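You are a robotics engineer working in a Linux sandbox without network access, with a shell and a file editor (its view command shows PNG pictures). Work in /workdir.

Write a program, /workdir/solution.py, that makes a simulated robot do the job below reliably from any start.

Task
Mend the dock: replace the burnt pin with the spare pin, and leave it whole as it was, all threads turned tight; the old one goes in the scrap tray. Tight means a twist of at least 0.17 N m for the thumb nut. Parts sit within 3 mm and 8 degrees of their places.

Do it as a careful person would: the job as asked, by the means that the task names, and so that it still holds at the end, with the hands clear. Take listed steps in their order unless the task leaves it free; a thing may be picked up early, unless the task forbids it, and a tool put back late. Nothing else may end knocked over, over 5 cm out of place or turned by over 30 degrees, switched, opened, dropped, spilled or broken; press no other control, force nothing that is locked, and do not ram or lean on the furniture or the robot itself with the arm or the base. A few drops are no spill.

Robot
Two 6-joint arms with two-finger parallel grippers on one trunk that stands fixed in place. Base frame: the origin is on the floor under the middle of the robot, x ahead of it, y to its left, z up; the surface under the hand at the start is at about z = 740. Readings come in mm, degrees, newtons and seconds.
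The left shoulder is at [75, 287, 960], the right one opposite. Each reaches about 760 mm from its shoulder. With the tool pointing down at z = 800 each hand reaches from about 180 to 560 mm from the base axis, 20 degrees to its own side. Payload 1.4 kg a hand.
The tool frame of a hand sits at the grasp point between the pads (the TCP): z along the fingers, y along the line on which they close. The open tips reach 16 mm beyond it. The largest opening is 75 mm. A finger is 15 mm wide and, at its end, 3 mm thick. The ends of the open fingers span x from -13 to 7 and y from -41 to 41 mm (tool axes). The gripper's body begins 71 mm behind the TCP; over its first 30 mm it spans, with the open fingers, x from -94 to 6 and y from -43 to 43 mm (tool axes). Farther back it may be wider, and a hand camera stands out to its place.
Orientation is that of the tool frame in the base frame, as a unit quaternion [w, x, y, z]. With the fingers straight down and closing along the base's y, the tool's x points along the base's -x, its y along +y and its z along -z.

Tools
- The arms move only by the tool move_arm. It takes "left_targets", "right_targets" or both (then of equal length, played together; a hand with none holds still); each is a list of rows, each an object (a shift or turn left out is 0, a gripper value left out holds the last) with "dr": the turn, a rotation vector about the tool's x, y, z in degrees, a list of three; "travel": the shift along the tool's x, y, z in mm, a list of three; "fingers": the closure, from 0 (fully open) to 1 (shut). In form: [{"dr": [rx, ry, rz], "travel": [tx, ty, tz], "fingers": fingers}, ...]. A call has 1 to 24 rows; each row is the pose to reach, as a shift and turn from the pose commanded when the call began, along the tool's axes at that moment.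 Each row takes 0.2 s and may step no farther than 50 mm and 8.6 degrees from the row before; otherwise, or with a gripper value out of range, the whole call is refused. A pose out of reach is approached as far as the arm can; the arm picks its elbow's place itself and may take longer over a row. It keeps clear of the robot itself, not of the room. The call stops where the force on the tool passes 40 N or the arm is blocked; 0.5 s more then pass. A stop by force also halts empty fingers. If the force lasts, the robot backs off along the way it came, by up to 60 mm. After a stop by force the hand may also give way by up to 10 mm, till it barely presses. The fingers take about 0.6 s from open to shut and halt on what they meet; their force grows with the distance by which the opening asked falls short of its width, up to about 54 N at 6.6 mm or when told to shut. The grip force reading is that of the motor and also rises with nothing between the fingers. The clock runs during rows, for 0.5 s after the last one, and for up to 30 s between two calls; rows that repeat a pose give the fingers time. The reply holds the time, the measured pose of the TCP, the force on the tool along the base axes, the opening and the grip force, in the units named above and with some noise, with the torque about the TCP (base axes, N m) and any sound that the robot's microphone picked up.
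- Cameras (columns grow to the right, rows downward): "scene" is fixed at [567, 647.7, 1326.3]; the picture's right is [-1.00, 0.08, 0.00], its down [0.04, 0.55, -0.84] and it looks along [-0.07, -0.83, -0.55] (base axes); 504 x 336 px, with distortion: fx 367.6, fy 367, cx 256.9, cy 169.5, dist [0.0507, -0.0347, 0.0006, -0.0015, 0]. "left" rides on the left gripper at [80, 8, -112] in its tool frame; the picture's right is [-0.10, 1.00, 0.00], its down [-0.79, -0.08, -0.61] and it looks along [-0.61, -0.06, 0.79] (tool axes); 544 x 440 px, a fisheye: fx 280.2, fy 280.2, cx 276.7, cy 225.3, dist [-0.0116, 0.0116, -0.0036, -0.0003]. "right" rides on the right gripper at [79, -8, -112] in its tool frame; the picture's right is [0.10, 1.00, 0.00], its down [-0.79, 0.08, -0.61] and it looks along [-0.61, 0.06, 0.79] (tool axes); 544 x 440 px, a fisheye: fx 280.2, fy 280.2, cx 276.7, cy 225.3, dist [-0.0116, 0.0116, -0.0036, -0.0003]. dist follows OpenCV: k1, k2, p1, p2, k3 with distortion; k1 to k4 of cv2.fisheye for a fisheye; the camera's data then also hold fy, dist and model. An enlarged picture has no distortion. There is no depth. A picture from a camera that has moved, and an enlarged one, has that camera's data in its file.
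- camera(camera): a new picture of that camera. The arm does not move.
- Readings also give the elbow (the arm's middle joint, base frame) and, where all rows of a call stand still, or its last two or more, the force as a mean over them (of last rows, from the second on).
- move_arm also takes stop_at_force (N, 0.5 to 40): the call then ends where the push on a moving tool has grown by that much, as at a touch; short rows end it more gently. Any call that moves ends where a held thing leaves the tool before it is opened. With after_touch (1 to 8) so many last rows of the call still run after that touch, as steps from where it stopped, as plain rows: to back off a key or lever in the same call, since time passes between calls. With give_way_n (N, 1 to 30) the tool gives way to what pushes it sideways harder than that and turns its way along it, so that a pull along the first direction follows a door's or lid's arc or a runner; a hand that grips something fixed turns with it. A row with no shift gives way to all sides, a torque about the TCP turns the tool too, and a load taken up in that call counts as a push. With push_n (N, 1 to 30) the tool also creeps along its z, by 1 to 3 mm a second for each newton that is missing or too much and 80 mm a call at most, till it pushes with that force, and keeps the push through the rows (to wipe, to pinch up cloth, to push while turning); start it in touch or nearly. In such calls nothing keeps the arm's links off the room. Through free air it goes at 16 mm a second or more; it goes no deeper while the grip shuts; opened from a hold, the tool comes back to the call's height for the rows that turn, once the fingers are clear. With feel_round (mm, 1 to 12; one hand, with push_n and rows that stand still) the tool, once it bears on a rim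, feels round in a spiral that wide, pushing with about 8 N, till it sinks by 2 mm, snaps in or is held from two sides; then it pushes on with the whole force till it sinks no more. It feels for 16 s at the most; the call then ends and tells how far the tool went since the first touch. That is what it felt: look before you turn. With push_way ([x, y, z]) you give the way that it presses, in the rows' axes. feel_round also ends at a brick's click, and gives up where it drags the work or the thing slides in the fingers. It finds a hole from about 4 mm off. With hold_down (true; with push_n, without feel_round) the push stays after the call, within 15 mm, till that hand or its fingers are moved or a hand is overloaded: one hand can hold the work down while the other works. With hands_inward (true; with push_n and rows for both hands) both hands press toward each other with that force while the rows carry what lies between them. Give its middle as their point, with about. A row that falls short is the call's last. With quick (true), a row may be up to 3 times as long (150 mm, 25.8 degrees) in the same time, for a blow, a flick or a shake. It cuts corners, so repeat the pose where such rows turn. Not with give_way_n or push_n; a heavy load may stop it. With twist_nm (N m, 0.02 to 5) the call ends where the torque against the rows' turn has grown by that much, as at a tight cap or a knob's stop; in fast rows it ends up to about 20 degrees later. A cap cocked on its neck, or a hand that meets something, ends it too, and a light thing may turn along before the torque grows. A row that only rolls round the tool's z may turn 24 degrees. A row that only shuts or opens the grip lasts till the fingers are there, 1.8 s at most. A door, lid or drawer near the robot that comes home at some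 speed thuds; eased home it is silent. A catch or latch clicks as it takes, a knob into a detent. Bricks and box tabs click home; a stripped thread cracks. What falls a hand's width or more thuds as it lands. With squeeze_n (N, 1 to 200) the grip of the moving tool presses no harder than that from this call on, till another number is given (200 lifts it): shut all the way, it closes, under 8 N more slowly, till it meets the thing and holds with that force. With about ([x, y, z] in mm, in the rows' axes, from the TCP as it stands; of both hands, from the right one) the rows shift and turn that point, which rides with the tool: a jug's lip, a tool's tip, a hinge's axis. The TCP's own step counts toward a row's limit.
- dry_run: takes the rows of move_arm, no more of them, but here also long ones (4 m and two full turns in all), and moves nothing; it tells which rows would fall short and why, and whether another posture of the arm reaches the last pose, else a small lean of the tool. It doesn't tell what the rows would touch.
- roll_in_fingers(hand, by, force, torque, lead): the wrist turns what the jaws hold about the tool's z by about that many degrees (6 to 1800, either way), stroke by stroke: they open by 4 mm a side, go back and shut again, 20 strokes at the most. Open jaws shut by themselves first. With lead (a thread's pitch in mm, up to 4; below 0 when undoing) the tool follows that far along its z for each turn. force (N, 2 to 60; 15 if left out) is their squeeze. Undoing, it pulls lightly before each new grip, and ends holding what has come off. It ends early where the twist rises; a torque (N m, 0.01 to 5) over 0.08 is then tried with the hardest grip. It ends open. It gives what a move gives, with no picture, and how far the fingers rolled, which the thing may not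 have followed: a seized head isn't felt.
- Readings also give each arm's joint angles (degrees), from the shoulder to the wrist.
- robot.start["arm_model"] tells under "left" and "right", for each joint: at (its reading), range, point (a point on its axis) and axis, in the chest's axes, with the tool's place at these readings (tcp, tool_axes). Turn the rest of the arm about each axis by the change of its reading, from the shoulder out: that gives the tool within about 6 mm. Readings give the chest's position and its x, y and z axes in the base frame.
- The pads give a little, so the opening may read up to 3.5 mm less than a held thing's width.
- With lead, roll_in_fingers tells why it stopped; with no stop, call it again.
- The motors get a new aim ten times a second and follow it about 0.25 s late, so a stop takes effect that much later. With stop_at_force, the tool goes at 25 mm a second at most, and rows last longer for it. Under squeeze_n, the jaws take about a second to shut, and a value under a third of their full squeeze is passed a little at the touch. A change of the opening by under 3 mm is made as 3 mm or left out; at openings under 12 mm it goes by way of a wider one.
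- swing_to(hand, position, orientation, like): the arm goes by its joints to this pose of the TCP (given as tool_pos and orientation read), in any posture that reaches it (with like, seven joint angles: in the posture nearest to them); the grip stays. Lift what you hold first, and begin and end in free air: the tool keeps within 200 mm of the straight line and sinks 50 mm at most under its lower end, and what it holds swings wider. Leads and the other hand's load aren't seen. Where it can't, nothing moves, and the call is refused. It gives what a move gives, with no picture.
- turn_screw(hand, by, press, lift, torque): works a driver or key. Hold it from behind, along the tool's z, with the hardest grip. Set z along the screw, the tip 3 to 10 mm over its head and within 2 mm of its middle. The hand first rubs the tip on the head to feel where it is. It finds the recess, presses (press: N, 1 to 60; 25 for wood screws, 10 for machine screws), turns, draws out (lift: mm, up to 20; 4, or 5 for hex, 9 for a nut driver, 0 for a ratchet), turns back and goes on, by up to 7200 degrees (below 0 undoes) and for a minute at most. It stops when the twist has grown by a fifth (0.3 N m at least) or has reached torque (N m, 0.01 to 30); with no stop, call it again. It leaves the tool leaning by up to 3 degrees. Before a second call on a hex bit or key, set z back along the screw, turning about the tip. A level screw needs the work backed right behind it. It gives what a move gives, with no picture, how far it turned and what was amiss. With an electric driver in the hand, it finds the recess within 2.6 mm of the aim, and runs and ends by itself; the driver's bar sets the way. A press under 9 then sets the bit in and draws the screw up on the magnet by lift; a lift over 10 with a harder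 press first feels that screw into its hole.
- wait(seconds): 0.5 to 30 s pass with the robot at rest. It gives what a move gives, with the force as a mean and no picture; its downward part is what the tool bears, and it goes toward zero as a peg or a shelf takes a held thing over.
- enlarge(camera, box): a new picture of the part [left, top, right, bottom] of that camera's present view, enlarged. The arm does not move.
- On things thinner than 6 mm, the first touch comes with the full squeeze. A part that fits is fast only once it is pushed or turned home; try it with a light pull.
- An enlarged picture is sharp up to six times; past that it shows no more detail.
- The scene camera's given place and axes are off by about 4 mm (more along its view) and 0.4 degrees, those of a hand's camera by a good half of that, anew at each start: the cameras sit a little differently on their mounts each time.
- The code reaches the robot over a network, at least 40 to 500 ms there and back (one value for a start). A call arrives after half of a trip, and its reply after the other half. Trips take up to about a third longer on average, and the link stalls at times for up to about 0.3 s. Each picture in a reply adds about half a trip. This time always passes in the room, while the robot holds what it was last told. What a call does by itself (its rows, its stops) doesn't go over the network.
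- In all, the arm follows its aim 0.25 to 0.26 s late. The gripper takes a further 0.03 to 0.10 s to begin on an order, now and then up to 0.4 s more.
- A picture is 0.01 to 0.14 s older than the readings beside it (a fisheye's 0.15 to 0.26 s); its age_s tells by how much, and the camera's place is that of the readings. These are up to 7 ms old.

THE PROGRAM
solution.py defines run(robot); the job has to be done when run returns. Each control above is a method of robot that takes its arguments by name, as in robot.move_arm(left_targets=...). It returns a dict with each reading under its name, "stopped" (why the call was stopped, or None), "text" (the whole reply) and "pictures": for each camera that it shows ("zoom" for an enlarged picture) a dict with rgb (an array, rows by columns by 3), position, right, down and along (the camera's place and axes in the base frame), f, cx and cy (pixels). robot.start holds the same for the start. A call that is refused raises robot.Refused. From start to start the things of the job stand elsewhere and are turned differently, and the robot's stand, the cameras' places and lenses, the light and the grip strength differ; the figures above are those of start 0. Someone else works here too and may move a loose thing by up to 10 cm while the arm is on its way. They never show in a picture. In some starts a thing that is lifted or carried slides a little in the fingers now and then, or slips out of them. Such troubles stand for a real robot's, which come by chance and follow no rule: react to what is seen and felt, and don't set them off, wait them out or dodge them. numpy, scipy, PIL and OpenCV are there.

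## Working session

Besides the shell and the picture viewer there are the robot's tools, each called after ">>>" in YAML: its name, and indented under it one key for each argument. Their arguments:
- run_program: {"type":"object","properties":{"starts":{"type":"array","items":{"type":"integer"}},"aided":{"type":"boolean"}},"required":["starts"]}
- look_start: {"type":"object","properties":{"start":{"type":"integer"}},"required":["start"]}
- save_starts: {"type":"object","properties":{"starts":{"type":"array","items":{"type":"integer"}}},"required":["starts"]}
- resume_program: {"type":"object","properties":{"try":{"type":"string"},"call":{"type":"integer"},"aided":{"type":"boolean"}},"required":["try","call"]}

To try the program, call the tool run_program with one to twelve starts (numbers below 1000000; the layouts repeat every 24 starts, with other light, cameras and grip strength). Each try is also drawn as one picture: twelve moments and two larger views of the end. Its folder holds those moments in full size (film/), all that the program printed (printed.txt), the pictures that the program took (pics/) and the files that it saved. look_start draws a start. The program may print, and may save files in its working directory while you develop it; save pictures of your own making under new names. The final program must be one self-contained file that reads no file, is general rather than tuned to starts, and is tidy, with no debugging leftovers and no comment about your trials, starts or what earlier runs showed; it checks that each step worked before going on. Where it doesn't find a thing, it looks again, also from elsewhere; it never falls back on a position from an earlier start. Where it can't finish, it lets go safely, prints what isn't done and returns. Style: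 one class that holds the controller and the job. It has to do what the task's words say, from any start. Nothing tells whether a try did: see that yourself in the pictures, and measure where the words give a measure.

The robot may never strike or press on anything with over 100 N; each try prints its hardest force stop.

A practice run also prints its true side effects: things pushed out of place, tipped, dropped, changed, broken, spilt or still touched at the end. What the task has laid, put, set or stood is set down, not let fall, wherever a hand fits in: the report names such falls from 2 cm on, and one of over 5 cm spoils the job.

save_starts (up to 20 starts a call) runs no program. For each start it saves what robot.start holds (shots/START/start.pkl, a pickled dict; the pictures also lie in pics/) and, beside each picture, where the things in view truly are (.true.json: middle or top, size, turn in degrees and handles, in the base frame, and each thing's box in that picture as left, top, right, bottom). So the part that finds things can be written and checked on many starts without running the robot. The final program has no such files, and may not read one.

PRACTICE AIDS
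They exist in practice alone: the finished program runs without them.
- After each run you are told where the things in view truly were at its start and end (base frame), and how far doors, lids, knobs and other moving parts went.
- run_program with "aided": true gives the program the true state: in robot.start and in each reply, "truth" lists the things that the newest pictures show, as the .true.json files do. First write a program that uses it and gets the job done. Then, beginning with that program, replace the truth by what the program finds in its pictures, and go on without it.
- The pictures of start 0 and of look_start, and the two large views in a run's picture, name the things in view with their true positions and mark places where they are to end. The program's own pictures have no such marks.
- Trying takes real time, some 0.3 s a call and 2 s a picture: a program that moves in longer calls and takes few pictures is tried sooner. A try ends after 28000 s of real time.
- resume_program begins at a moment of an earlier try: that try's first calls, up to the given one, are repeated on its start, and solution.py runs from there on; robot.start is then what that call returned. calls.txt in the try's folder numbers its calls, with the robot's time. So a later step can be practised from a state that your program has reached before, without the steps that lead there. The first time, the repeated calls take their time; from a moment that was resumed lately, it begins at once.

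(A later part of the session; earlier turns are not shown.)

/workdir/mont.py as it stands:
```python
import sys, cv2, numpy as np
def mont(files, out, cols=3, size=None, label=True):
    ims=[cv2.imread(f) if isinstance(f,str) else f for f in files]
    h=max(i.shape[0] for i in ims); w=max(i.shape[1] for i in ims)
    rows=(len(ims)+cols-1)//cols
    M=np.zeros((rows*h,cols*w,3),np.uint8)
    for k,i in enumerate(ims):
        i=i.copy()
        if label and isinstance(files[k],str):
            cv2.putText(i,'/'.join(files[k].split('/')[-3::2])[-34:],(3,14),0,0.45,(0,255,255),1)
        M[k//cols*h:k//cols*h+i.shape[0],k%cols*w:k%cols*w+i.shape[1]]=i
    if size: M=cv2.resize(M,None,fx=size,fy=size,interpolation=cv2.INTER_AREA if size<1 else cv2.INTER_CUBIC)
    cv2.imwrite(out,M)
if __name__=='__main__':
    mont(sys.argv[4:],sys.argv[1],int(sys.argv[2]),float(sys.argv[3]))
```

```bash
cd /workdir; sed -n 1,420p src/d_job.py
```

```text
# ---------------------------------------------------------------- the job

CELL = 5.0
CELLS = np.stack(np.meshgrid(np.arange(200, 760, CELL), np.arange(-620, 620, CELL), TABLE, indexing="ij"), -1)[:, :, 0]
HOVER, WIDE = 22.0, 66.0
NUT_GRIP, NUT_OPEN, SNUG, TIGHT = (0, 0, 16.5), 38, 0.2, 0.3
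NUDGES = np.array([(0, 0, 0), (0, 0, 0), (-1.3, 0, 0), (1.3, 0, 0), (0, -1.3, 0.5), (0, 1.3, -0.5)])


class DockMender:
    """The controller of both arms, of which one works at a time, and the job that they do.

    InterruptedError ends a step that has to be begun anew, and RuntimeError the job."""

    def __init__(self, robot):
        self.robot, self.reading = robot, robot.start
        self.arms = [arm_of(name, robot.start) for name in ("right", "left")]
        self.nuts, self.ring, self.bridge = [nut_of(-STUD_Y), nut_of(STUD_Y)], ring_of(), bridge_of()
        self.burnt, self.spare = pin_of("burnt pin", DARK, DARK, 0), pin_of("spare pin", RED, BRASS, 0)
        self.live, self.tray = pin_of("blue pin", BLUE, BRASS, LIVE_Y), thing_of("scrap tray", TRAY, RED)
        self.things = [*self.nuts, self.ring, self.bridge, self.burnt, self.live, self.spare, self.tray]
        self.dock, self.held, self.hold, self.pictures = None, None, None, []
        self.clear = np.zeros(CELLS.shape[:2], bool)

    # ------------------------------------------------------------ where things are

    def joints(self):
        arm = self.arm
        seeds = np.array(self.reading[arm.name + "_joint angles"])[JOINTS]
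        return solve(arm, read_pose(self.reading, arm.name), seeds, arm.range + (-20, 20))[0]

    def tool(self):
        return true_pose(self.arm, self.joints())

    def eye(self):
        return self.tool() @ self.arm.mount

    def heading(self, near):
        return near + wrap(bearing(self.tool()[:3, 1]) - 90 - near)

    def width(self):
        return self.reading[self.arm.name + "_width"]

    def hands(self):
        """The arms that can do the next move."""
        return [self.arm] if self.held else [arm for arm in self.arms if arm.calibrated]

    def bodies(self, *but):
        """The dock and the things that lie in known places."""
        known = [thing for thing in self.things if thing.pose is not None and not any(thing is one for one in but)]
        return [(DOCK, self.dock)] * (self.dock is not None) + [(thing.shape, thing.pose) for thing in known]

    def hand_in_view(self, load=True):
        into = inv(self.arm.mount)
        hand = [(gripper(round(self.width()), margin=1.2), into)]
        return hand + ([(self.held.shape, into @ self.hold)] if self.held and load else [])

    def in_view(self, *but):
        """All that the camera may see, in its frame."""
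        into = inv(self.eye())
        return (self.hand_in_view(not any(self.held is one for one in but))
                + [(shape, into @ placed) for shape, placed in self.bodies(*but)])

    def clearance(self, shape, poses, limit, *but, floor=TABLE):
        lowest = (poses[:, 2, :3] @ shape.points.T).min(1) + poses[:, 2, 3]
        return np.minimum(lowest - floor, room(shape, poses, self.bodies(*but), limit))

    def lose(self, thing, where):
        thing.pose, thing.last, thing.seated = None, where, False

    # ------------------------------------------------------------ moving

    def send(self, commands, width=None, **options):
        """Plays commanded poses as rows, and notices when the load has slipped out."""
        arm = self.arm
        rows = [{"travel": row[:3].tolist(), "dr": row[3:].tolist()} for row in twist_of(inv(arm.command) @ commands)]
        if width is not None:
            rows[0]["fingers"] = float(np.clip(1 - width / 75, 0, 1))
        self.reading = self.robot.move_arm(**{arm.name + "_targets": rows}, **options)
        short = self.reading["stopped"] or "out of reach" in self.reading["text"]
        arm.command = read_pose(self.reading, arm.name) if short else commands[-1]
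        self.check_load()
        return not short

    def wait(self, seconds):
        self.reading = self.robot.wait(seconds=seconds)
        self.check_load()

    def check_load(self):
        if self.held and self.width() < self.held.width / 3:
            thing, self.held = self.held, None
            self.lose(thing, self.tool() @ self.hold)
            raise InterruptedError(f"the {thing.name} slipped out")

    def follow(self, path, width=None, first=False, **options):
        """Follows rows of joint angles; the fingers take a width on the way, or else first."""
        commands = displaced(links(self.arm, path)[0], self.arm.lead)
        return self.send(np.concatenate([self.arm.command[None]] * first + [commands]), width, quick=True, **options)

    def glide(self, goal, step=5.0):
        """Goes straight to a pose that is near."""
        arm = self.arm
        way = offset(displaced(links(arm, joints_for(arm, goal, 0.5)[0])[0], arm.lead), arm.command)
        share = np.linspace(0, 1, int(min(size(way) / step, 20)) + 3)[1:, None]
        return self.send(displaced(arm.command, way * share ** 2 * (3 - 2 * share)), quick=True)

    def fingers(self, width, squeeze=200):
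        self.send(self.arm.command[None], width, squeeze_n=squeeze)

    def travel(self, goal, width=None):
        """Goes to a pose in an arc that is high enough to keep the hand and its load clear."""
        arm, ends = self.arm, np.array([self.tool(), shift(z=4) @ goal])
        hand, share = gripper(round(max(self.width(), width or 0))), np.linspace(0, 1, 40)[:, None]
        weights = share ** np.arange(4) * (1 - share) ** np.arange(3, -1, -1) * (1, 3, 3, 1)
        first, last, best = self.joints(), joints_for(arm, ends[1])[0], (-np.inf, None)
        for lift in (0, 25, 50, 80, 120, 170, 230):
            path = weights @ [first, *joints_for(arm, shift(z=lift) @ ends)[0], last]
            tools = true_pose(arm, path)
            gaps = self.clearance(hand, tools, 25, floor=TABLE + 30)
            if self.held:
                gaps = np.minimum(gaps, self.clearance(self.held.shape, tools @ self.hold, 25, floor=TABLE + 30))
            away = [size((tools - end)[:, :2, 3]) + size(offset(tools, end)[:, 3:]) for end in ends]
            spare = (gaps - np.minimum(22, np.minimum(gaps[0] + away[0] / 3, gaps[-1] + away[1] / 3))).min()
            best = max(best, (spare, path), key=lambda option: option[0])
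            if spare > -2.5:
                break
        arm.lead = arm.lead * (0.5, 0.5, 1, 0.5, 0.5, 0)
        if not self.follow(paced(best[1], True), width):
            raise InterruptedError("the arm was stopped on its way")

    def rest_pose(self, arm):
        side = np.sign(arm.points[0, 1])
        return pose(aim(25 * side, 10), arm.points[0] * (1, 1, 0) + (230, 110 * side, TABLE + 250))

    def use(self, arm):
        """Changes hands; the idle arm waits at its own side."""
        if arm is not self.arm:
            self.travel(self.rest_pose(self.arm))
            self.arm = arm

    def steer(self, goal, across=0.0, height=0.0):
        """Glides to a pose and adds these shares of what is missing to the lead; gives what is missing."""
        if not self.glide(goal):
            raise InterruptedError("the arm was stopped")
        miss, limit = offset(goal, self.tool()), np.repeat([20, 4], 3)
        self.arm.lead = np.clip(self.arm.lead + miss * np.insert(np.full(5, across), 2, height), -limit, limit)
        return miss

    def lower(self, goal, tolerance=2.0):
        """Lowers the tool through free air onto a pose; tells whether nothing was in the way.

        The joints' friction is steady only while the arm keeps sinking, so it starts higher up for a second go."""
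        for _ in range(3):
            if self.tool()[2, 3] - goal[2, 3] < 15:
                self.steer(shift(z=25) @ goal)
            for height, share in ((12, 0.9), (8, 0.5), (4, 0.3), (0, 0.0)):
                miss = self.steer(shift(z=height) @ goal, 0.7, share)
                if miss[2] < -6 and height < 12:
                    return False
            if size(miss[:2]) < tolerance and abs(miss[2]) < 3:
                break
        return True

    def press(self, goal, depth=4.0):
        """Lowers the tool till it bears lightly on something; gives how far it then is above the goal."""
        height = above = self.tool()[2, 3] - goal[2, 3]
        while height > -depth:
            height, before = max(height - 5, -depth), above
            above = height - self.steer(shift(z=height) @ goal)[2]
            if above - height > 5 and before - above < 1.5:
                break
        return above

    def rise(self, height):
        """Draws the hand straight up; tells whether it came free."""
        goal = shift(z=height) @ self.tool()
        self.glide(shift(z=6) @ goal)
        return goal[2, 3] - self.tool()[2, 3] < max(10, height / 3)

    # ------------------------------------------------------------ seeing

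    def snap(self, pause=1.0):
        self.wait(pause)
        self.pictures = [picture_of(self.robot.camera(camera=self.arm.name)["pictures"][self.arm.name])]

    def zoom(self, point, radius):
        """Adds an enlargement of what lies round a point."""
        whole, seen = self.pictures[0], apply(inv(self.eye()), point)
        at, half = project(whole, seen), max(45, whole.focal[0] * radius / size(seen))
        if inside(whole, at, 12):
            box = np.r_[np.maximum(at - half, 0), np.minimum(at + half, whole.corner)].astype(int).tolist()
            self.pictures.append(picture_of(self.robot.enlarge(camera=self.arm.name, box=box)["pictures"]["zoom"], whole))

    def look(self, *spots):
        """Takes a picture and enlarges spots of it, then measures the load and the true pose of the hand."""
        for wary in (True, False):
            self.snap()
            if self.take_bearings(wary):
                break
        for spot in spots:
            self.zoom(*spot)
        if self.held:
            self.measure_load()
        if spots:
            self.take_bearings(False)
        self.map_mat()

    def take_bearings(self, wary):
        """Corrects the hand's pose by the dock; if wary, it refuses a pose so far off that the arm may be swinging."""
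        arm, joints = self.arm, self.joints()
        expected = predict(arm, joints, 0.1)
        tool, seated = self.tool(), [thing for thing in self.things if thing.seated]
        over, into = carry_over(inv(self.dock) @ tool), inv(tool @ arm.mount)
        riders = [(thing.shape, inv(self.dock) @ thing.pose) for thing in seated]
        others = self.hand_in_view() + [(shape, into @ placed) for shape, placed in self.bodies(*seated)[1:]]
        found = match(self.pictures, DOCK, into @ self.dock, over @ expected @ over.T, others, riders)
        if found.expected < 40:
            return True
        if found.share < 0.45:
            return False
        seen = self.dock @ inv(arm.mount @ found.pose)
        jump = twist_of(inv(tool) @ seen)
        if wary and jump @ inv(expected) @ jump > 30:
            return False
        correct(arm, joints, seen, inv(over) @ found.covariance @ inv(over).T)
        for thing, local in zip(seated, found.riders):
            if self.pictures[1:] and not thing.round:
                thing.pose = self.dock @ levelled(local) @ shift(z=thing.seat[2, 3] - TABLE)
        return True

    def map_mat(self):
        """Notes which cells of the table show the bare mat."""
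        whole, points = self.pictures[0], apply(inv(self.eye()), CELLS.reshape(-1, 3))
        pixels = project(whole, points)
        seen = inside(whole, pixels, 8) & (size(points) < 520)
        seen[seen] = cast(self.in_view(), unit(points[seen]))[0] == FAR
        seen = cv2.erode(seen.reshape(self.clear.shape).astype(np.uint8), np.ones((5, 5))) > 0
        self.clear[seen] = likeness(whole, MAT, pixels).reshape(self.clear.shape)[seen] > 0.4

    def measure_load(self):
        """Measures how the load sits in the fingers, where it may have slid or swung about their line."""
        thing, into = self.held, inv(self.arm.mount)
        pivot, others, options = carry_over(inv(self.hold) @ shift(*PAD)), self.in_view(thing), []
        for slide, swing in ((1.0, 2.0), (4.0, 8.0), (8.0, 25.0)):
            covariance = pivot @ spread(slide, 0.4, slide, 0.7 + swing / 8, swing, 0.7 + swing / 8) @ pivot.T
            options.append(match(self.pictures, thing.shape, into @ self.hold, covariance, others))
            if options[-1].share > 0.7:
                break
        found = max(options, key=lambda option: option.share)
        if found.share > 0.4:
            self.hold = self.arm.mount @ found.pose

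    def measure(self, thing, guess, across=5.0, height=2.0, tilt=1.5):
        """Fits a thing that lies near a guess; the result holds its pose in the base frame."""
        eye = self.eye()
        covariance = level_spread(guess, across, height, tilt, across)
        found = match(self.pictures, thing.shape, inv(eye) @ guess, covariance, self.in_view(thing))
        found.pose = unspun(eye @ found.pose) if thing.round else eye @ found.pose
        found.good = found.share > 0.55 and found.count > 25
        return found

    def exposed(self, thing, placed):
        """The share of a thing that is in the picture and hidden by nothing else."""
        points = apply(inv(self.eye()) @ placed, thing.shape.points)
        free = cast(self.in_view(thing), unit(points))[0] > size(points) - 2
        return (free & inside(self.pictures[0], project(self.pictures[0], points), 4)).mean()

    def patches(self, thing):
        """The rays to each patch of a thing's colour that nothing known explains, and that is about its size."""
        whole, eye = self.pictures[0], self.eye()
        rows, columns = np.nonzero(whole.colours[thing.colour] > 0.5)
        pixels = np.c_[columns, rows].astype(float)
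        rays = rays_of(whole, pixels)
        colours, ways = cast(self.in_view(thing), rays)[1], rays @ eye[:3, :3].T
        reach = (TABLE + 20 - eye[2, 3]) / np.minimum(ways[:, 2], -1e-3)
        points = eye[:3, 3] + ways * reach[:, None]
        keep = (inside(whole, pixels, 4) & (colours != thing.colour) & (colours != OTHER)
                & ((points > CELLS[0, 0]) & (points < CELLS[-1, -1]))[:, :2].all(1))
        mask = np.zeros(whole.rgb.shape[:2], np.uint8)
        mask[rows[keep], columns[keep]] = 1
        mask = cv2.morphologyEx(mask, cv2.MORPH_OPEN, np.ones((3, 3)))
        joined = cv2.dilate(mask, np.ones((3, 3) if thing.round else (19, 19)))
        labels = (cv2.connectedComponents(joined)[1] * mask)[rows, columns]
        areas = np.bincount(labels, (reach / whole.focal[0]) ** 2, 1) / thing.shape.radius ** 2
        return [ways[labels == label] for label in range(1, len(areas)) if 0.06 < areas[label] < 4]

    def guesses(self, thing, ways, level, bodies=()):
        """Poses in which a thing on a support of that level would fill a patch, the likeliest first."""
        eye, options = self.eye(), []
        others = self.in_view(thing)
        for rest in thing.rests:
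            centre = apply(rest, thing.shape.centre)
            points = eye[:2, 3] + ways[:, :2] * (TABLE + level + centre[2] - eye[2, 3]) / ways[:, 2:]
            middle = np.percentile(points, (1, 99), axis=0).mean(0)
            turns = [0] if thing.round and rest[2, 2] ** 2 > 0.9 else np.arange(0, 360 if thing.round else 180, 20)
            for yaw in turns:
                guess = shift(*middle, TABLE + level) @ spin(yaw) @ shift(*-centre[:2]) @ rest
                covariance = level_spread(guess, 2 + thing.shape.radius / 12, 2, 1, 7)
                group = [(shape, inv(eye) @ guess @ local) for shape, local in [(thing.shape, np.eye(4)), *bodies]]
                score, placed = align(self.pictures[0], group, covariance, others, 120)
                options.append((score, eye @ placed))
        return sorted(options, key=lambda option: -option[0])

    def search(self, thing):
        """Looks for a thing anywhere in the last picture."""
        eye, patches = self.eye(), self.patches(thing)
        if thing.last is not None:
            patches.sort(key=lambda ways: angle_between(unit(ways.mean(0)), unit(thing.last[:3, 3] - eye[:3, 3])))
        for ways in patches if thing is self.burnt and self.tray.pose is not None else ():
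            thing.pose = shift(*meet(eye, unit(ways.mean(0)), TABLE + 25)[:2], TABLE + TRAY_FLOOR)
            if self.in_tray(thing):
                return True
            thing.pose = None
        for ways in patches[:4]:
            guesses = [guess for score, guess in self.guesses(thing, ways, 0.0)[:4]
                       if score > 0.3 and self.exposed(thing, guess) > 0.6]
            if not guesses:
                continue
            self.pictures = self.pictures[:1]
            self.zoom(apply(guesses[0], thing.shape.centre), 1.3 * thing.shape.radius + 10)
            found = max((self.measure(thing, guess, 6.0, 4.0 if thing.round else 1.0, 2.0) for guess in guesses), key=lambda found: found.share)
            if found.good and found.share > 0.65:
                thing.pose = self.right_way_round(found.pose) if thing is self.bridge else found.pose
                break
        return thing.pose is not None

    def right_way_round(self, placed):
        """The pose of the bridge with its odd hole over the blue pin, or None where the picture doesn't tell."""
        picture, into, contrasts = self.pictures[-1], inv(self.eye()), []
        xs, ys = grid(np.arange(-6, 6.1), np.arange(-6, 6.1))
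        for y in (LIVE_Y, -LIVE_Y):
            points = apply(into @ placed, np.c_[xs, ys + y, 10 + 0 * xs])
            pixels = project(picture, points)
            hidden = cast(self.in_view(self.bridge, self.live, self.burnt), unit(points))[0] < size(points)
            if hidden.any() or not inside(picture, pixels, 2).all():
                return None
            columns, rows = np.rint(pixels).astype(int).T
            contrasts.append(np.log(picture.rgb[rows, columns] + 8).std(0).mean())
        if max(contrasts) < 1.6 * min(contrasts):
            return None
        return placed if contrasts[0] > contrasts[1] else placed @ spin(180)

    def view(self, point, distance, aside=0.0, arms=None):
        """Brings a hand's camera to look at a point; tells whether any arm could."""
        options = []
        for arm in arms or self.hands():
            swivels, leans, further = grid(aside + np.array([-15, 0, 15]), np.arange(-5, 51, 5), (1, 1.2, 1.5))
            rotations = aim(radial(arm, point) + swivels, leans)
            ahead = arm.mount[:3, 3] + np.outer(distance * further, unit(np.array([-0.27, 0, 1])))
            tools = pose(rotations, point - (rotations @ ahead[..., None])[..., 0])
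            costs = strain(arm, tools) + 3 * further + (arm is not self.arm) + np.abs(swivels - aside) / 50
            costs[self.clearance(gripper(round(WIDE)), tools, 30, floor=TABLE + 40) < 25] = np.inf
            options.append((costs.min(), arm, tools[costs.argmin()]))
        cost, arm, tool = min(options, key=lambda option: option[0])
        if cost < np.inf:
            self.use(arm)
            self.travel(tool, None if self.held else WIDE)
        return cost < np.inf

    def locate(self, thing):
        """Finds a thing: where it was last, from several sides, and then all over the table."""
        middle = self.dock[:3, 3]
        views = [] if thing.last is None else [(np.r_[thing.last[:2, 3], TABLE], 260, aside) for aside in (0, 55, -55)]
        views += [(middle + (x, y, 0), 330, aside) for aside in (0, 45, -45)
                  for x, y in ((-60, -130), (70, -60), (-60, 160), (40, 300), (0, -300), (-180, 0))]
        for view in views:
            if thing.pose is None and self.view(*view):
                self.look()
                self.search(thing)
        if thing.pose is None:
            raise RuntimeError(f"the {thing.name} is nowhere to be seen")

    # ------------------------------------------------------------ the first look round

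    def calibrate_camera(self):
        """Measures how the camera sits on its mount, by the fingers in its picture."""
        self.zoom(apply(self.tool(), (-8, 0, 0)), 62)
        hand = gripper(round(self.width(), 1), DARK)
        found = match(self.pictures, hand, inv(self.arm.mount), spread(3, 3, 3, 0.3, 0.3, 0.3), [])
        if found.share > 0.6:
            self.arm.mount = inv(found.pose)
        self.pictures = self.pictures[:1]
        return found.share > 0.6

    def sight_dock(self):
        """Finds the whole dock in the last picture; gives its pose in the frame of the camera, or None."""
        into, parts = inv(self.eye()), [self.bridge, self.ring, *self.nuts]
        riders = [(thing.shape, thing.seat) for thing in parts]
        around = [(shape, inv(self.bridge.seat) @ local) for shape, local in [(DOCK, np.eye(4)), *riders[1:]]]
        for ways in sorted(self.patches(self.bridge), key=len, reverse=True)[:3]:
            for _, guess in self.guesses(self.bridge, ways, self.bridge.seat[2, 3], around)[:2]:
                found = Record(pose=into @ guess @ inv(self.bridge.seat))
                for scale in (1.0, 0.5):
                    covariance = scale * spread(10, 10, 12, 4, 4, 4)
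                    found = match(self.pictures, DOCK, found.pose, covariance, self.hand_in_view(), riders)
                if found.share > 0.65 and found.count > 100:
                    return found.pose
        return None

    def calibrate(self):
        """Ties the working arm to the dock; the first sighting also fixes where the dock is taken to stand."""
        arm, known = self.arm, [(thing, thing.pose) for thing in self.things]
        dock, self.dock = self.dock, None
        self.snap(1.5)
        for thing in self.things:
            thing.pose = None
        seen = self.sight_dock() if self.calibrate_camera() else None
        self.dock = dock
        for thing, placed in known:
            thing.pose = placed
        if seen is None:
            return False
        tool, placed = self.tool(), self.eye() @ seen
        if dock is None:
            upright = pose(turn(np.degrees(np.cross(placed[:3, 2], UP))), tool[:3, 3]) @ shift(*-tool[:3, 3])
            self.set_dock(levelled(upright @ placed))
        if placed[:3, 1] @ self.dock[:3, 1] < 0:
            seen = seen @ spin(180)
        predict(arm, self.joints(), 0)
```

```bash
cd /workdir; sed -n 420,830p src/d_job.py
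```

```text
        predict(arm, self.joints(), 0)
        correct(arm, self.joints(), self.dock @ inv(arm.mount @ seen), REMAINDER)
        arm.calibrated = True
        return True

    def set_dock(self, placed):
        self.dock = placed
        for thing in (*self.nuts, self.ring, self.bridge, self.burnt, self.live):
            thing.pose, thing.seated = placed @ thing.seat, True

    def survey(self):
        """Finds the dock with each hand, which way round it stands, and what lies about it."""
        for self.arm in self.arms[::-1]:
            self.travel(self.rest_pose(self.arm), WIDE)
        spots = [np.array([x, y, TABLE]) for x in (470, 380, 580) for y in (100, 300, -60)]
        for spot, arm in ((spot, arm) for spot in spots for arm in self.arms):
            if self.dock is None and self.view(spot * (1, np.sign(arm.points[0, 1]), 1), 350, arms=[arm]):
                self.calibrate()
        if self.dock is None:
            raise RuntimeError("the dock is nowhere to be seen")
        turned, arms = None, sorted(self.arms, key=lambda arm: -size(arm.points[0] - self.dock[:3, 3]))
        for arm in arms:
            looks = 0
            for distance, aside in ((330, 0), (270, 40), (250, -35), (400, 20), (230, 0), (400, -20)):
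                if (looks < 2 or turned is None and arm is arms[-1]) and self.view(self.dock[:3, 3], distance, aside, [arm]):
                    if arm.calibrated or self.calibrate():
                        looks += 1
                        self.look((self.bridge.pose[:3, 3], 70))
                        turned = self.right_way_round(self.bridge.pose) if turned is None else turned
                        for thing in (self.tray, self.spare):
                            if thing.pose is None:
                                self.search(thing)
        if turned is None:
            raise RuntimeError("the holes in the bridge can't be made out")
        self.set_dock(self.dock if turned[:3, 1] @ self.dock[:3, 1] > 0 else self.dock @ spin(180))
        for thing in (self.tray, self.spare):
            self.locate(thing)
        return True

    # ------------------------------------------------------------ planning

    def hover_height(self, thing, placed):
        """How far a thing has to rise from a pose to be clear of the dock or the tray."""
        heights = np.arange(0, 70, 2.0)
        gaps = room(thing.shape, shift(z=heights) @ placed, self.bodies(thing), 3)
        near_tray = self.tray.pose is not None and size((placed - self.tray.pose)[:2, 3]) < 60
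        return HOVER + max(heights[gaps < 2.9].max(initial=0), 30 * near_tray)

    def awkwardness(self, arm, thing, tools, rise):
        """The cost of coming down to grips from that height: the arm's strain, and the want of room for the hand."""
        costs = strain(arm, tools)
        for height, need in ((rise, 1.0), (0, -4 if self.held else 0.7), (8, 1.0), (rise / 2, 1.0)):
            good = np.isfinite(costs)
            if height == rise:
                costs[good] = np.maximum(costs[good], strain(arm, shift(z=rise + 8) @ tools[good]))
                good = np.isfinite(costs)
            gaps = self.clearance(gripper(thing.opening), shift(z=height) @ tools[good], 9, thing)
            costs[good] += np.where(gaps < need, np.inf, (height == 8) * 2 * ramp(gaps, 9, 1))
        return costs

    def best_move(self, thing, placed, goals, costs):
        """The cheapest arm, grip and goal for taking a thing from a pose to one of the goals, or None."""
        best, rise = None, self.hover_height(thing, goals[0])
        for arm in self.hands():
            if self.held:
                grips, first = inv(self.hold)[None], np.zeros(1)
            else:
                grips, off_middle = grips_of(thing, placed)
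                first = self.awkwardness(arm, thing, placed @ grips, self.hover_height(thing, placed))
                first += off_middle / 40 + 0.7 * (arm is not self.arm)
            grip, goal = grid(np.flatnonzero(np.isfinite(first)), np.arange(len(goals)))
            tools = goals[goal] @ grips[grip]
            bounds = first[grip] + costs[goal] + (swivel(arm, tools) / 150) ** 2
            bounds[(np.abs(swivel(arm, tools)) > 135) | (tools[:, 2, 2] > -0.35)] = np.inf
            order = np.argsort(bounds)[:min(2400, np.isfinite(bounds).sum())]
            for batch in np.array_split(order, range(150, len(order), 150)):
                if not len(batch) or best and bounds[batch[0]] > best.cost - 0.4:
                    break
                total = first[grip[batch]] + costs[goal[batch]] + self.awkwardness(arm, thing, tools[batch], rise)
                if total.min() < (best.cost if best else np.inf):
                    choice = batch[total.argmin()]
                    best = Record(cost=total.min(), arm=arm, grip=grips[grip[choice]], goal=goals[goal[choice]])
        return best

    def is_free(self, thing, poses):
        """Whether there is bare mat for a thing at these poses, with room round it for the fingers."""
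        taken = cv2.morphologyEx((~self.clear).astype(np.uint8), cv2.MORPH_OPEN, np.ones((2, 2)))
        gaps = CELL * cv2.distanceTransform(np.pad(1 - taken[1:-1, 1:-1], 1), cv2.DIST_L2, 3)
        cells = np.rint((apply(poses, thing.shape.points[::7]) - CELLS[0, 0])[..., :2] / CELL).astype(int)
        cells = np.clip(cells, 0, np.array(gaps.shape) - 1)
        free = gaps[cells[..., 0], cells[..., 1]].min(1) > 15
        free[free] = room(thing.shape, poses[free], self.bodies(thing), 36) > 35
        return free

    def spots(self, thing):
        """Free places on the mat where a thing can stand, and their costs."""
        xs, ys = grid(np.arange(310, 620, 20.0), np.arange(-480, 481, 20.0))
        poses = shift(xs, ys, TABLE) @ spin(bearing(self.dock[:3, 1]) - 90)
        poses = poses[self.is_free(thing, poses)]
        costs = size((poses - self.dock)[:, :2, 3]) / 150 + ramp(poses[:, 0, 3], self.dock[0, 3] - 60, self.dock[0, 3] + 40)
        order = np.argsort(costs)[:60]
        if thing.round:
            return self.spun(poses[order], costs[order], ROUND_ABOUT[::2])
        return self.spun(poses[order], costs[order], spin(np.array([0.0, 180.0, 20.0, -20.0])), (0, 1, 0.5, 0.5))

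    def spun(self, poses, costs, turns, extra=0.0):
        return (poses[:, None] @ turns).reshape(-1, 4, 4), (costs[:, None] + extra + np.zeros(len(turns))).ravel()

    def seats(self, thing):
        """The poses in which a thing is at home in the dock; a nut first rests on top of its thread."""
        seat = self.dock @ shift(z=THREAD * (thing.shape is NUT)) @ thing.seat
        if thing is self.ring:
            return self.spun(seat[None], np.zeros(1), spin(np.array([0.0, 180.0])), (0, 2))
        return self.spun(seat[None], np.zeros(1), ROUND_ABOUT if thing.round else ROUND_ABOUT[:1])

    def scrap_places(self, _):
        xs, ys = grid((-18, 0, 18), (-26, 0, 26))
        return self.spun(self.tray.pose @ shift(xs, ys, TRAY_FLOOR), np.hypot(xs, ys) / 60, ROUND_ABOUT)

    def detour(self, thing, places):
        """Free places on the mat from which a thing can go on to where it belongs."""
        held, self.held = self.held, None
        poses, costs = self.spots(thing)
        goals = places(thing)
        costs = costs + size((poses - goals[0][0])[:, :2, 3]) / 150
        found = {}
        for index in np.argsort(costs):
            key = tuple(poses[index, :3, 3 if thing.round else slice(None)].ravel().round(1))
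            if key not in found and sum(found.values()) < 6 and len(found) < 40:
                found[key] = self.best_move(thing, poses[index], *goals) is not None
            costs[index] += 0 if found.get(key) else np.inf
        self.held = held
        return poses[np.isfinite(costs)], costs[np.isfinite(costs)]

    def plan(self, thing, places):
        """The next move that brings a thing to one of its places, or else nearer to them."""
        for final, (goals, costs) in ((True, places(thing)), (False, (None, None))):
            if not final:
                goals, costs = self.detour(thing, places)
            move = self.best_move(thing, thing.pose, goals, costs) if len(goals) else None
            if move:
                move.final = final
                return move
        raise RuntimeError(f"there is no way to move the {thing.name}")

    # ------------------------------------------------------------ handling things

    def spot_of(self, thing, placed):
        return apply(placed, thing.shape.centre), thing.shape.radius + 12

    def has_moved(self, thing, tolerance):
        """Measures a thing anew; tells whether it lies farther than the tolerance from where it was thought to be."""
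        believed = thing.pose
        found = self.measure(thing, believed)
        thing.pose = found.pose
        if not found.good:
            self.lose(thing, believed)
            self.search(thing)
            raise InterruptedError(f"the {thing.name} is not where it was")
        return size(offset(thing.pose, believed)) > tolerance

    def pick(self, thing, move):
        """Measures a thing from close by, grips it and lifts it clear."""
        self.use(move.arm)
        rise, tool = self.hover_height(thing, thing.pose), thing.pose @ move.grip
        above = max(apply(thing.pose, thing.shape.points)[:, 2].max() - tool[2, 3], 0) + 16
        self.travel(shift(z=min(rise, 18) + above) @ tool, thing.opening)
        self.look(self.spot_of(thing, thing.pose))
        if self.has_moved(thing, 12):
            raise InterruptedError(f"the {thing.name} has moved")
        placed, seated = thing.pose, thing.seated
        if self.lower(placed @ move.grip):
            self.fingers(0)
        if abs(self.width() - thing.width) > 2.5:
            self.let_go(thing)
            raise InterruptedError(f"the fingers missed the {thing.name}")
        self.hold = inv(self.tool()) @ placed
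        self.hold[1, 3] = inv(move.grip)[1, 3] if thing.round else self.hold[1, 3] - (self.hold @ move.grip)[1, 3]
        self.held, thing.pose, thing.seated = thing, None, False
        if not self.rise(rise):
            self.press(placed @ inv(self.hold), 0)
            self.let_go(thing)
            thing.pose, thing.seated = placed, seated
            raise InterruptedError(f"the {thing.name} doesn't come free")

    def let_go(self, thing):
        if self.held:
            thing.pose, self.held = self.tool() @ self.hold, None
        self.fingers(thing.opening)
        self.rise(40)

    def insert(self, thing, goal):
        """Fits the load into its seat, and pecks about a little where it catches; tells whether it went home."""
        entry = self.dock[2, 3] + thing.seat[2, 3] + thing.entry - goal[2, 3]
        mouths = [(0, 0, 0)] if thing.round else [(0, -STUD_Y, 0), (0, STUD_Y, 0)]
        spots = [(apply(goal, mouth) + UP * (entry + 12), 32) for mouth in mouths]
        for _ in range(3):
            if not self.lower(shift(z=entry + 4) @ goal @ inv(self.hold), np.inf):
                return False
            self.look(*spots)
            if size((apply(self.tool() @ self.hold, mouths) - apply(goal, mouths))[:, :2]).max() < 1.6:
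                break
        height, share = entry + 1.5, 0.7
        for x, y, yaw in NUDGES:
            tool = shift(x, y) @ goal @ spin(yaw) @ inv(self.hold)
            self.steer(shift(z=height) @ tool, share)
            above = self.press(tool)
            if above < 2.5:
                return True
            self.arm.lead[:2] += 0.7 * (tool - self.tool())[:2, 3]
            height, share = above + 13, 0.0
        return False

    def put(self, thing, places):
        """Carries the load to one of its places, or to a stop on the way; tells whether that was its place."""
        for _ in range(5):
            move = self.plan(thing, places)
            goal, rise = move.goal, self.hover_height(thing, move.goal)
            self.travel(shift(z=rise) @ goal @ move.grip)
            self.look(self.spot_of(thing, self.tool() @ self.hold))
            tool, kind = goal @ inv(self.hold), places if move.final else self.spots
            if (size(offset(tool, goal @ move.grip)) > 10 or kind == self.scrap_places and self.has_moved(self.tray, 3)
                    or kind == self.spots and not self.is_free(thing, goal[None])[0]):
                continue
            if kind != self.seats:
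                self.steer(shift(z=11) @ tool, 0.7, 0.9)
                self.press(tool)
            elif not self.insert(thing, goal):
                self.rise(rise + goal[2, 3] - (self.tool() @ self.hold)[2, 3])
                continue
            self.let_go(thing)
            return move.final
        return False

    def check(self, thing, places):
        """Measures a thing that was let go; tells whether it is in one of its places."""
        believed = thing.pose
        self.look(self.spot_of(thing, believed))
        found = self.measure(thing, believed, 3.0, 3.0, 3.0)
        thing.pose = found.pose
        if not found.good:
            self.lose(thing, believed)
            if not self.search(thing):
                self.locate(thing)
        thing.seated = self.is_seated(thing)
        return thing.seated if places == self.seats else places == self.spots or self.in_tray(thing)

    def is_seated(self, thing):
        away = inv(self.dock @ thing.seat) @ thing.pose
        return (size(away[:2, 3]) < 2.8 and -2 < away[2, 3] < 2 + THREAD * (thing.shape is NUT) and tilt_of(away) < 5
                and (thing.round or abs(away[1, 0]) < 0.07))

    def in_tray(self, thing):
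        return (np.abs(apply(inv(self.tray.pose) @ thing.pose, thing.shape.centre)) < (42, 52, 35)).all()

    def bring(self, thing, places):
        """Moves a thing once; tells whether it is now in one of its places."""
        if not self.held:
            self.locate(thing)
        if places == self.scrap_places:
            self.locate(self.tray)
            if not self.held and self.in_tray(thing):
                return True
        if not self.held:
            self.pick(thing, self.plan(thing, places))
        arrived = self.put(thing, places)
        return not self.held and self.check(thing, places) and arrived

    # ------------------------------------------------------------ the nuts

    def strokes_for(self, nut):
        """The arm, the lean and the run of headings with which the fingers can turn a nut furthest at a time."""
        options, point = [], apply(nut.pose, NUT_GRIP)
        for arm, lean in product(self.hands(), (11, 16, 22, 28, 34, 40)):
            headings = radial(arm, point) + np.arange(-130, 131, 10.0)
            tools = pad_at(point, headings, lean)
            costs = np.maximum(strain(arm, tools), strain(arm, shift(z=30) @ tools))
            good = (costs < 3.5) & (self.clearance(gripper(NUT_OPEN), tools, 3, nut) > 1.5)
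            runs = np.split(np.arange(len(good)), np.flatnonzero(~good))
            run = max((run[good[run]] for run in runs), key=len)
            if len(run) > 3:
                options.append((len(run) / (1 + lean / 40) / (1 + 0.15 * (arm is not self.arm)), arm, lean, headings[run]))
        if not options:
            raise RuntimeError("a thumb nut is out of reach")
        return max(options, key=lambda option: option[0])[1:]

    def height_of(self, nut):
        return (nut.pose - self.dock @ nut.seat)[2, 3]

    def stroke(self, nut, lean, start, end, rise=0.0, hop=0.0):
        """Joint angles that take the pads round a nut from one heading to another, rising and hopping on the way."""
        share = np.linspace(0, 1, 23)
        heights = rise * share + hop * np.minimum(1, 6 * np.minimum(share, 1 - share))
        tools = pad_at(apply(nut.pose, NUT_GRIP), start + (end - start) * share, lean)
        return joints_for(self.arm, shift(z=heights) @ tools, 0.5)[0]

    def wring(self, nut, lean, last):
        """Turns a gripped nut on in small steps, up to the last heading; tells whether it bears the full twist."""
        start = self.heading(last + 120)
        for heading in np.arange(start - 4, max(start - 30, last), -4):
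            self.follow(self.stroke(nut, lean, heading, heading)[:5])
            if self.reading[self.arm.name + "_ft_torque"][2] > TIGHT:
                return True
        return False

    def screw(self, nut, turns):
        """Turns a nut on its stud stroke by stroke, upwards for turns above zero; tells whether it has gone tight."""
        arm, lean, headings = self.strokes_for(nut)
        self.use(arm)
        first, last = headings[[0, -1]] if turns > 0 else headings[[-1, 0]]
        count, tight = int(np.ceil(abs(turns) * 360 / abs(last - first))), False
        self.travel(shift(z=30) @ pad_at(apply(nut.pose, NUT_GRIP), first, lean), NUT_OPEN)
        self.look(self.spot_of(nut, nut.pose))
        free = self.lower(pad_at(apply(nut.pose, NUT_GRIP), first, lean))
        arm.lead[2] = 0
        for left in range(count * free, 0, -1):
            height = np.clip(self.height_of(nut) + PITCH * turns / count, 0, THREAD)
            rise, end = height - self.height_of(nut), first + turns * 360 / count
            path = self.stroke(nut, lean, first, end, rise)
            free = self.follow(path if turns < 0 and height < 0.5 else paced(path), nut.width - 7, first=True,
                               **({"twist_nm": SNUG} if turns < 0 else {}))
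            if abs(self.width() - nut.width) > 2.5 or not free and turns > 0:
                break
            nut.pose = shift(z=rise * free) @ nut.pose
            tight = not free and self.wring(nut, lean, last)
            if tight or left == 1:
                break
            path = self.stroke(nut, lean, end if free else self.heading(last + 120), first, hop=7)
            if not self.follow(paced(path), NUT_OPEN, first=True):
                break
            miss = offset(true_pose(arm, path[-1]), self.tool())
            arm.lead[:3] += np.clip(0.7 * miss[:3], -3, 3)
            arm.lead[2] = np.clip(arm.lead[2], -2, 3)
        self.let_go(nut)
        self.check(nut, self.seats)
        return tight

    def take_off(self, nut):
        if nut.seated:
            self.screw(nut, max(THREAD - self.height_of(nut), 0.5) / PITCH + 0.3)
        return self.bring(nut, self.spots)

    def put_on(self, nut):
        if not (nut.seated or self.bring(nut, self.seats)) or not self.screw(nut, -self.height_of(nut) / PITCH - 1):
            return False
        if nut.seated and self.height_of(nut) > 1.7:
            self.screw(nut, 2)
            return False
        return nut.seated

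    # ------------------------------------------------------------ the whole job

    def steps(self):
        yield "look at the dock", self.survey
        for number, nut in enumerate(self.nuts, 1):
            yield f"take off thumb nut {number}", self.take_off, nut
        for thing in (self.ring, self.bridge):
            yield f"take off the {thing.name}", self.bring, thing, self.spots
        yield "put the burnt pin in the scrap tray", self.bring, self.burnt, self.scrap_places
        for thing in (self.spare, self.bridge, self.ring):
            yield f"fit the {thing.name}", self.bring, thing, self.seats
        for number, nut in enumerate(self.nuts, 1):
            yield f"put on and tighten thumb nut {number}", self.put_on, nut

    def persist(self, action, *arguments):
        """Repeats a step till it tells that it has worked."""
        for _ in range(8):
            try:
                if action(*arguments):
                    return
            except InterruptedError as trouble:
                print(f"Beginning anew: {trouble}.")
        raise RuntimeError("a step has failed too often")

    def withdraw(self):
        """Sets down what the hand still holds, and takes the hand out of the way."""
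        thing = self.held
        if thing:
            with suppress(RuntimeError, InterruptedError, self.robot.Refused):
                self.put(thing, self.spots)
        with suppress(InterruptedError, self.robot.Refused):
            if self.held:
                self.press(shift(z=TABLE - apply(self.tool() @ self.hold, thing.shape.points)[:, 2].min()) @ self.tool())
                self.let_go(thing)
        with suppress(InterruptedError, self.robot.Refused):
            self.rise(20)
            self.travel(self.rest_pose(self.arm))

    def work(self):
        steps = list(self.steps())
        try:
            while steps:
                self.persist(*steps[0][1:])
                steps.pop(0)
        except (RuntimeError, self.robot.Refused) as trouble:
            print(f"Stopped: {trouble}. Not done: {'; '.join(step[0] for step in steps)}.")
        self.withdraw()


def run(robot):
    DockMender(robot).work()
```

```bash
cd /workdir; cat dev/dbg.py dev/mk.py dev/nv.py dev/n6.py dev/ed.py
```

```text
# ================================================================ development wrapper
import pickle, time, traceback, base64, zlib
np.set_printoptions(precision=1, suppress=True, linewidth=220)
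RESUME = None
LOG = []


class Counting:
    def __init__(s, robot, n=0):
        s.robot, s.n, s.start, s.Refused, s.truth = robot, n, robot.start, robot.Refused, {}
        s.note(robot.start)

    def note(s, r):
        for t in r.get('truth') or []:
            s.truth.setdefault(t['name'], [])
            s.truth[t['name']] = [u for u in r['truth'] if u['name'] == t['name']]

    def __getattr__(s, name):
        def call(**k):
            s.n += 1
            r = getattr(s.robot, name)(**k)
            s.note(r)
            if name == 'move_arm' and (r['stopped'] or 'out of reach' in r['text'] or 'ound' in r['text'] or 'hear' in r['text']):
                print('   !!', r['stopped'], '|', ' '.join(l for l in r['text'].split('\n') if not l.startswith(('left_', 'right_', 'chest', 'clock')))[:300])
            return r
        return call


_match = globals().get('_match', match)
def match(pictures, shape, guess, covariance, others, riders=()):
    f = _match(pictures, shape, guess, covariance, others, riders)
    LOG.append((shape, f, guess))
    return f


def fs(f):
    return '%.2f/%d' % (f.share, f.count)


class Debug(DockMender):
    verbose = 1
    attempts = {}
    def say(s, *a):
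        print('%4d %5.0f %4.0f %s' % (s.robot.n, s.reading['clock'], time.time() - s.t0, s.arm.name[0]), *a)

    def rel(s, p):
        return twist_of(inv(s.dock) @ p) if s.dock is not None else twist_of(p)

    def hl(s, t):
        return 'p%s h%.0f l%.0f' % (s.rel(t)[:3], bearing(t[:3, 1]) - 90, np.degrees(np.arcsin(np.cross(t[:3, 1], UP) @ t[:3, 2])))

    def force(s):
        return 'F%s T%s w%.1f' % (np.array(s.reading[s.arm.name + '_wrist_force']), s.reading[s.arm.name + '_ft_torque'], s.width())

    def state(s):
        return dict(arms=[dict(vars(a)) for a in s.arms], arm=s.arms.index(s.arm) if False else [a is s.arm for a in s.arms].index(True), dock=s.dock, hold=s.hold,
                    held=[t is s.held for t in s.things], things=[{k: v for k, v in vars(t).items() if k not in ('shape', 'sites', 'rests', 'seat', 'entry', 'sink', 'width', 'opening')} for t in s.things],
                    clear=np.packbits(s.clear), n=s.robot.n, step=s.step)

    def restore(s, d):
        for a, v in zip(s.arms, d['arms']): vars(a).update(v)
        for t, v, h in zip(s.things, d['things'], d['held']):
            vars(t).update(v)
            if h: s.held = t
        s.arm, s.dock, s.hold, s.step = s.arms[d['arm']], d['dock'], d['hold'], d['step']
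        s.clear = np.unpackbits(d['clear'])[:s.clear.size].reshape(s.clear.shape) > 0

    def snap(s, *a):
        super().snap(*a)
        s.shots.append(dict(s.state(), reading={k: v for k, v in s.reading.items() if k not in ('pictures', 'truth')}))

    def travel(s, goal, width=None):
        s.say('travel', s.hl(goal), 'q', joints_for(s.arm, goal)[0].round().astype(int))
        super().travel(goal, width)

    def take_bearings(s, wary):
        before = s.tool(); r = super().take_bearings(wary); f = LOG[-1][1]
        d = offset(s.tool(), before)
        if s.verbose > 1 or not r or size(d[:3]) > 2.5 or f.share < .7:
            s.say('  dock', len(s.pictures), fs(f), 'ok' if r else 'REFUSED', d, '' if r else twist_of(inv(LOG[-1][2]) @ f.pose))
        return r

    def measure_load(s):
        before = s.hold; n = len(LOG); super().measure_load()
        s.say('  load', [fs(f) for _, f, _ in LOG[n:]], offset(s.hold, before), 'at', s.rel(s.tool() @ s.hold))

    def measure(s, thing, guess, *a, **k):
        r = super().measure(thing, guess, *a, **k)
        s.say('  measure', thing.name, fs(LOG[-1][1]), '%s by %s' % (s.rel(r.pose), offset(r.pose, guess)[:3]))
        return r

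    def guesses(s, thing, *a):
        r = super().guesses(thing, *a)
        s.say('  guesses', thing.name, len(a[0]), [(round(float(c), 2), s.rel(p).round().astype(int).tolist()) for c, p in r[:2]])
        return r

    def calibrate(s):
        n = len(LOG); r = super().calibrate()
        s.say('calibrate', r, [fs(f) for _, f, _ in LOG[n:]], 'mount', twist_of(s.arm.mount), 'state', s.arm.state[:9], 'dock', None if s.dock is None else twist_of(s.dock))
        return r

    def right_way_round(s, p):
        r = super().right_way_round(p); s.say('  way', None if r is None else s.rel(r)); return r

    def plan(s, thing, places):
        t = time.time(); m = super().plan(thing, places)
        s.say('plan', thing.name, m.arm.name, 'final' if m.final else 'DETOUR', 'cost %.1f' % m.cost, '' if s.held else 'from ' + s.hl(thing.pose @ m.grip), 'to', s.hl(m.goal @ m.grip), '%.1fs' % (time.time() - t))
        return m

    def steer(s, goal, *a):
        m = super().steer(goal, *a); s.trace.append(m)
        if s.verbose > 1: s.say('    steer', s.rel(goal)[:3], 'miss', m, 'lead', s.arm.lead, s.force())
        return m

    def lower(s, goal, *a):
        s.trace = []; r = super().lower(goal, *a)
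        s.say('  lower', 'ok' if r else 'BLOCKED', len(s.trace), 'z', np.array([m[2] for m in s.trace]), 'miss', s.trace[-1], 'lead', s.arm.lead[:3], s.force())
        return r

    def press(s, goal, *a):
        s.trace = []; r = super().press(goal, *a)
        s.say('  press -> %.1f' % r, 'z', np.array([m[2] for m in s.trace]), 'miss', s.trace[-1], s.force())
        return r

    def wring(s, *a):
        s.say('  wring from', s.hl(s.tool()), s.force()); r = super().wring(*a); s.say('  wring', r, s.hl(s.tool()), s.force()); return r

    def lose(s, thing, where):
        s.say('  LOSE', thing.name, s.rel(where), s.force()); super().lose(thing, where)

    def rise(s, h):
        z = s.tool()[2, 3]; r = super().rise(h)
        if s.held or not r: s.say('  rise %.0f -> %.0f' % (h, s.tool()[2, 3] - z), r, s.force())
        return r

    def strokes_for(s, nut):
        r = super().strokes_for(nut); s.say('strokes', r[0].name, r[1], r[2][[0, -1]]); return r

    def follow(s, path, width=None, first=False, **k):
        r = super().follow(path, width, first, **k)
        if first and s.verbose > 1: s.say('    stroke', len(path), s.hl(s.tool()), s.force())
        return r

    def insert(s, thing, goal):
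        r = super().insert(thing, goal); s.say('  insert', r, s.rel(s.tool() @ s.hold)); return r

    def fingers(s, width, *a):
        if s.verbose > 1 and width: s.say('    before opening', s.hl(s.tool()), s.force())
        super().fingers(width, *a)
        if s.verbose > 1 and not width: s.say('    shut', s.hl(s.tool()), s.force())

    def steps(s):
        for i, (name, f, *a) in enumerate(super().steps()):
            def g(*a, i=i, name=name, f=f):
                s.step = i
                k = s.attempts[i] = s.attempts.get(i, -1) + 1
                pickle.dump(s.state(), open('state_%02d.pkl' % (i + 100 * k), 'wb'))
                s.say('=====', i, name, k or '')
                try:
                    return f(*a)
                finally:
                    pickle.dump(s.shots, open('looks.pkl', 'wb'))
            if s.step <= i <= s.last_step:
                yield name, g, *a


def debug(robot, verbose=1, last_step=99):
    saved = pickle.loads(zlib.decompress(base64.b64decode(RESUME))) if RESUME else None
    proxy = Counting(robot, saved['n'] if saved else 0)
    if saved: proxy.start = saved['start']
    m = Debug(proxy); m.t0, m.shots, m.step, m.trace, m.verbose, m.last_step = time.time(), [], 0, [], verbose, last_step
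    if saved:
        m.restore(saved); m.reading = proxy.wait(seconds=0.5)
    else:
        pickle.dump({k: ({c: {a: b for a, b in p.items() if a != 'rgb'} for c, p in v.items()} if k == 'pictures' else v) for k, v in robot.start.items()}, open('start.pkl', 'wb'))
    return m


def run(robot):
    m = debug(robot, VERBOSE, LAST)
    m.work()
    m.say('END')
"""mk.py plain | mk.py debug [verbose] [last step] [run folder, step] [extra.py]"""
import sys,pickle,base64,zlib,ast,os
a=sys.argv[1:]
s=''.join(open(f'/workdir/src/{f}.py').read() for f in ('a_geo','b_arm','c_things','d_job'))
if a[0]=='debug':
    d=open('/workdir/dev/dbg.py').read()+f'\nVERBOSE, LAST = {a[1] if a[1:] else 1}, {a[2] if a[2:] else 99}\n'
    if a[3:] and a[3]!='-':
        st=pickle.load(open(f'/workdir/runs/{a[3]}/state_{int(a[4]):02d}.pkl','rb'))
        f=f'/workdir/runs/{a[3]}/start.pkl'
        if not os.path.exists(f): f=sorted(x for x in (f'/workdir/runs/{r}/start.pkl' for r in os.listdir('/workdir/runs') if r.split('_')[1]==a[3].split('_')[1]) if os.path.exists(x))[-1]
        st['start']=pickle.load(open(f,'rb'))
        d=d.replace('RESUME = None','RESUME = '+repr(base64.b64encode(zlib.compress(pickle.dumps(st)))))
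        print('resume at call',st['n'])
    s+=d
    if a[5:]: s+=open('/workdir/dev/'+a[5]).read()
ast.parse(s); open(os.environ.get('OUT','/workdir/solution.py'),'w').write(s); print(len(s.split('\n')),'lines')
import pickle,sys,json,glob,time
for f in ('a_geo','b_arm','c_things'): exec(open(f'/workdir/src/{f}.py').read())
np.set_printoptions(precision=2,suppress=True,linewidth=170)
sys.path.insert(0,'/workdir')
from mont import mont
def looks(path):
    out=[]
    for s in pickle.load(open(path,'rb')):
        if s.get('cam')=='scene': continue
        if 'box' in s: out[-1].append(picture_of(s,out[-1][0]))
        else: out.append([picture_of(s)])
        out[-1][-1].data=s
    return out
def read_pose(r,h):
    w,x,y,z=r[h+'_orientation']; return pose(Rotation.from_quat([x,y,z,w]).as_matrix(),r[h+'_tool_pos'])
def bgr(p,k=1,gain=.8): return cv2.resize(np.clip(255*(p.rgb[...,::-1]/255)**gain,0,255).astype(np.uint8),None,fx=k,fy=k,interpolation=cv2.INTER_CUBIC)
def classes(p):
    pal=np.array([(60,140,60),(220,220,220),(0,140,255),(70,40,40),(0,0,220),(0,230,230)],float)
    w=p.colours**2; return np.clip(np.einsum('chw,ck->hwk',w,pal)/(w.sum(0)+.1)[...,None],0,255).astype(np.uint8)
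def drawfit(p,bodies,others=(),k=1):
    im=bgr(p,k)
    for i,b in enumerate(bodies):
        e=edges_of(p,*b,[*bodies[:i],*bodies[i+1:],*others])
        if not len(e.points): continue
        o,s,_=edge_offsets(e,b[1],3); at=project(p,apply(b[1],e.points))
        for a,oo,ss in zip(at,o,s):
            cv2.circle(im,tuple(np.rint((a+.5)*k-.5).astype(int)),1,(0,255,0) if ss>.3 and abs(oo)<1.3 else (0,255,255) if ss>.3 else (255,0,255),-1)
    return im
def load_run(name):
    """(mender, looks): each look is restored by at(i)"""
    g={}; src=''.join(open(f'/workdir/src/{f}.py').read() for f in ('d_job',))+open('/workdir/dev/dbg.py').read()
    exec(src,globals()); np.set_printoptions(precision=2,suppress=True,linewidth=200)
    from PIL import Image
    d=f'/workdir/runs/{name}'; import os
    f=d+'/start.pkl'
    if not os.path.exists(f): f=sorted(glob.glob('/workdir/runs/*_'+name.split('_')[1]+'/start.pkl'))[-1]
    S=pickle.load(open(f,'rb')); m=Debug(Record(start=S,n=0)); m.t0=time.time(); m.step=0; m.shots=[]; L=pickle.load(open(d+'/looks.pkl','rb'))
    calls=[int(l.split()[0]) for l in open(d+'/calls.txt') if l.split()[-1] in ('camera','enlarge')]
    fl=sorted((f for f in glob.glob(d+'/pics/*.png') if not os.path.basename(f).startswith('000')),key=lambda f:int(os.path.basename(f).split('_')[0]))
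    files=dict(zip(calls[::-1],fl[::-1]))
    def pic(n,whole=None):
        fs=[files[n]] if n in files else []
        if not fs or ('zoom' in fs[0])!=(whole is not None): return None
        j=json.load(open(fs[0][:-3]+'json')); j['rgb']=np.array(Image.open(fs[0]).convert('RGB')); return picture_of(j,whole)
    def at(n):
        l=[l for l in L if l['n']<=n][-1]; m.held=None; m.restore(l); m.reading=l['reading']; m.pictures=[pic(l['n'])]
        while (p:=pic(l['n']+len(m.pictures),m.pictures[0])) is not None: m.pictures.append(p)
        return l
    return m,L,at
exec(open('nv.py').read())
def classes(p):
    pal=np.array([(60,140,60),(220,220,220),(0,140,255),(70,40,40),(0,0,220),(0,230,230),(255,80,0)],float)
    w=p.colours**2; return np.clip(np.einsum('chw,ck->hwk',w,pal)/(w.sum(0)+.1)[...,None],0,255).astype(np.uint8)
ims=[]
for name,ns in (('015_start8',(216,224,231)),('015_start0',(214,))):
    m,L,at=load_run(name)
    for n in ns:
        at(n); p=m.pictures[1] if m.pictures[1:] else m.pictures[0]
        ims+= [cv2.resize(x,(400,400)) for x in (bgr(m.pictures[0]),bgr(p),classes(p))]
mont(ims,'/tmp/a.png',3)
class Ed:
    def __init__(s,f): s.f='/workdir/src/'+f+'.py'; s.s=open(s.f).read()
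    def rep(s,a,b):
        assert s.s.count(a)==1,(s.s.count(a),a); s.s=s.s.replace(a,b); return s
    def between(s,a,b,new):
        assert s.s.count(a)==1,(s.s.count(a),a); i=s.s.index(a); j=s.s.index(b,i+len(a)); s.s=s.s[:i]+new+s.s[j:]; return s
    def method(s,name,new):
        """replaces a method (or function) up to the next one"""
        import re
        m=re.search(r'^( *)def '+name+r'\(',s.s,re.M); ind=m.group(1)
        n=re.search(r'^(?:'+ind+r'(?:def |# ---|@)|\S)',s.s[m.end():].split('\n',1)[1],re.M)
        j=m.end()+len(s.s[m.end():].split('\n',1)[0])+1+n.start() if n else len(s.s)
        s.s=s.s[:m.start()]+(new.strip('\n')+('\n\n' if ind and s.s[j:j+1]==' ' else '\n\n\n') if new.strip() else '')+s.s[j:]; return s
    def save(s): open(s.f,'w').write(s.s)
```

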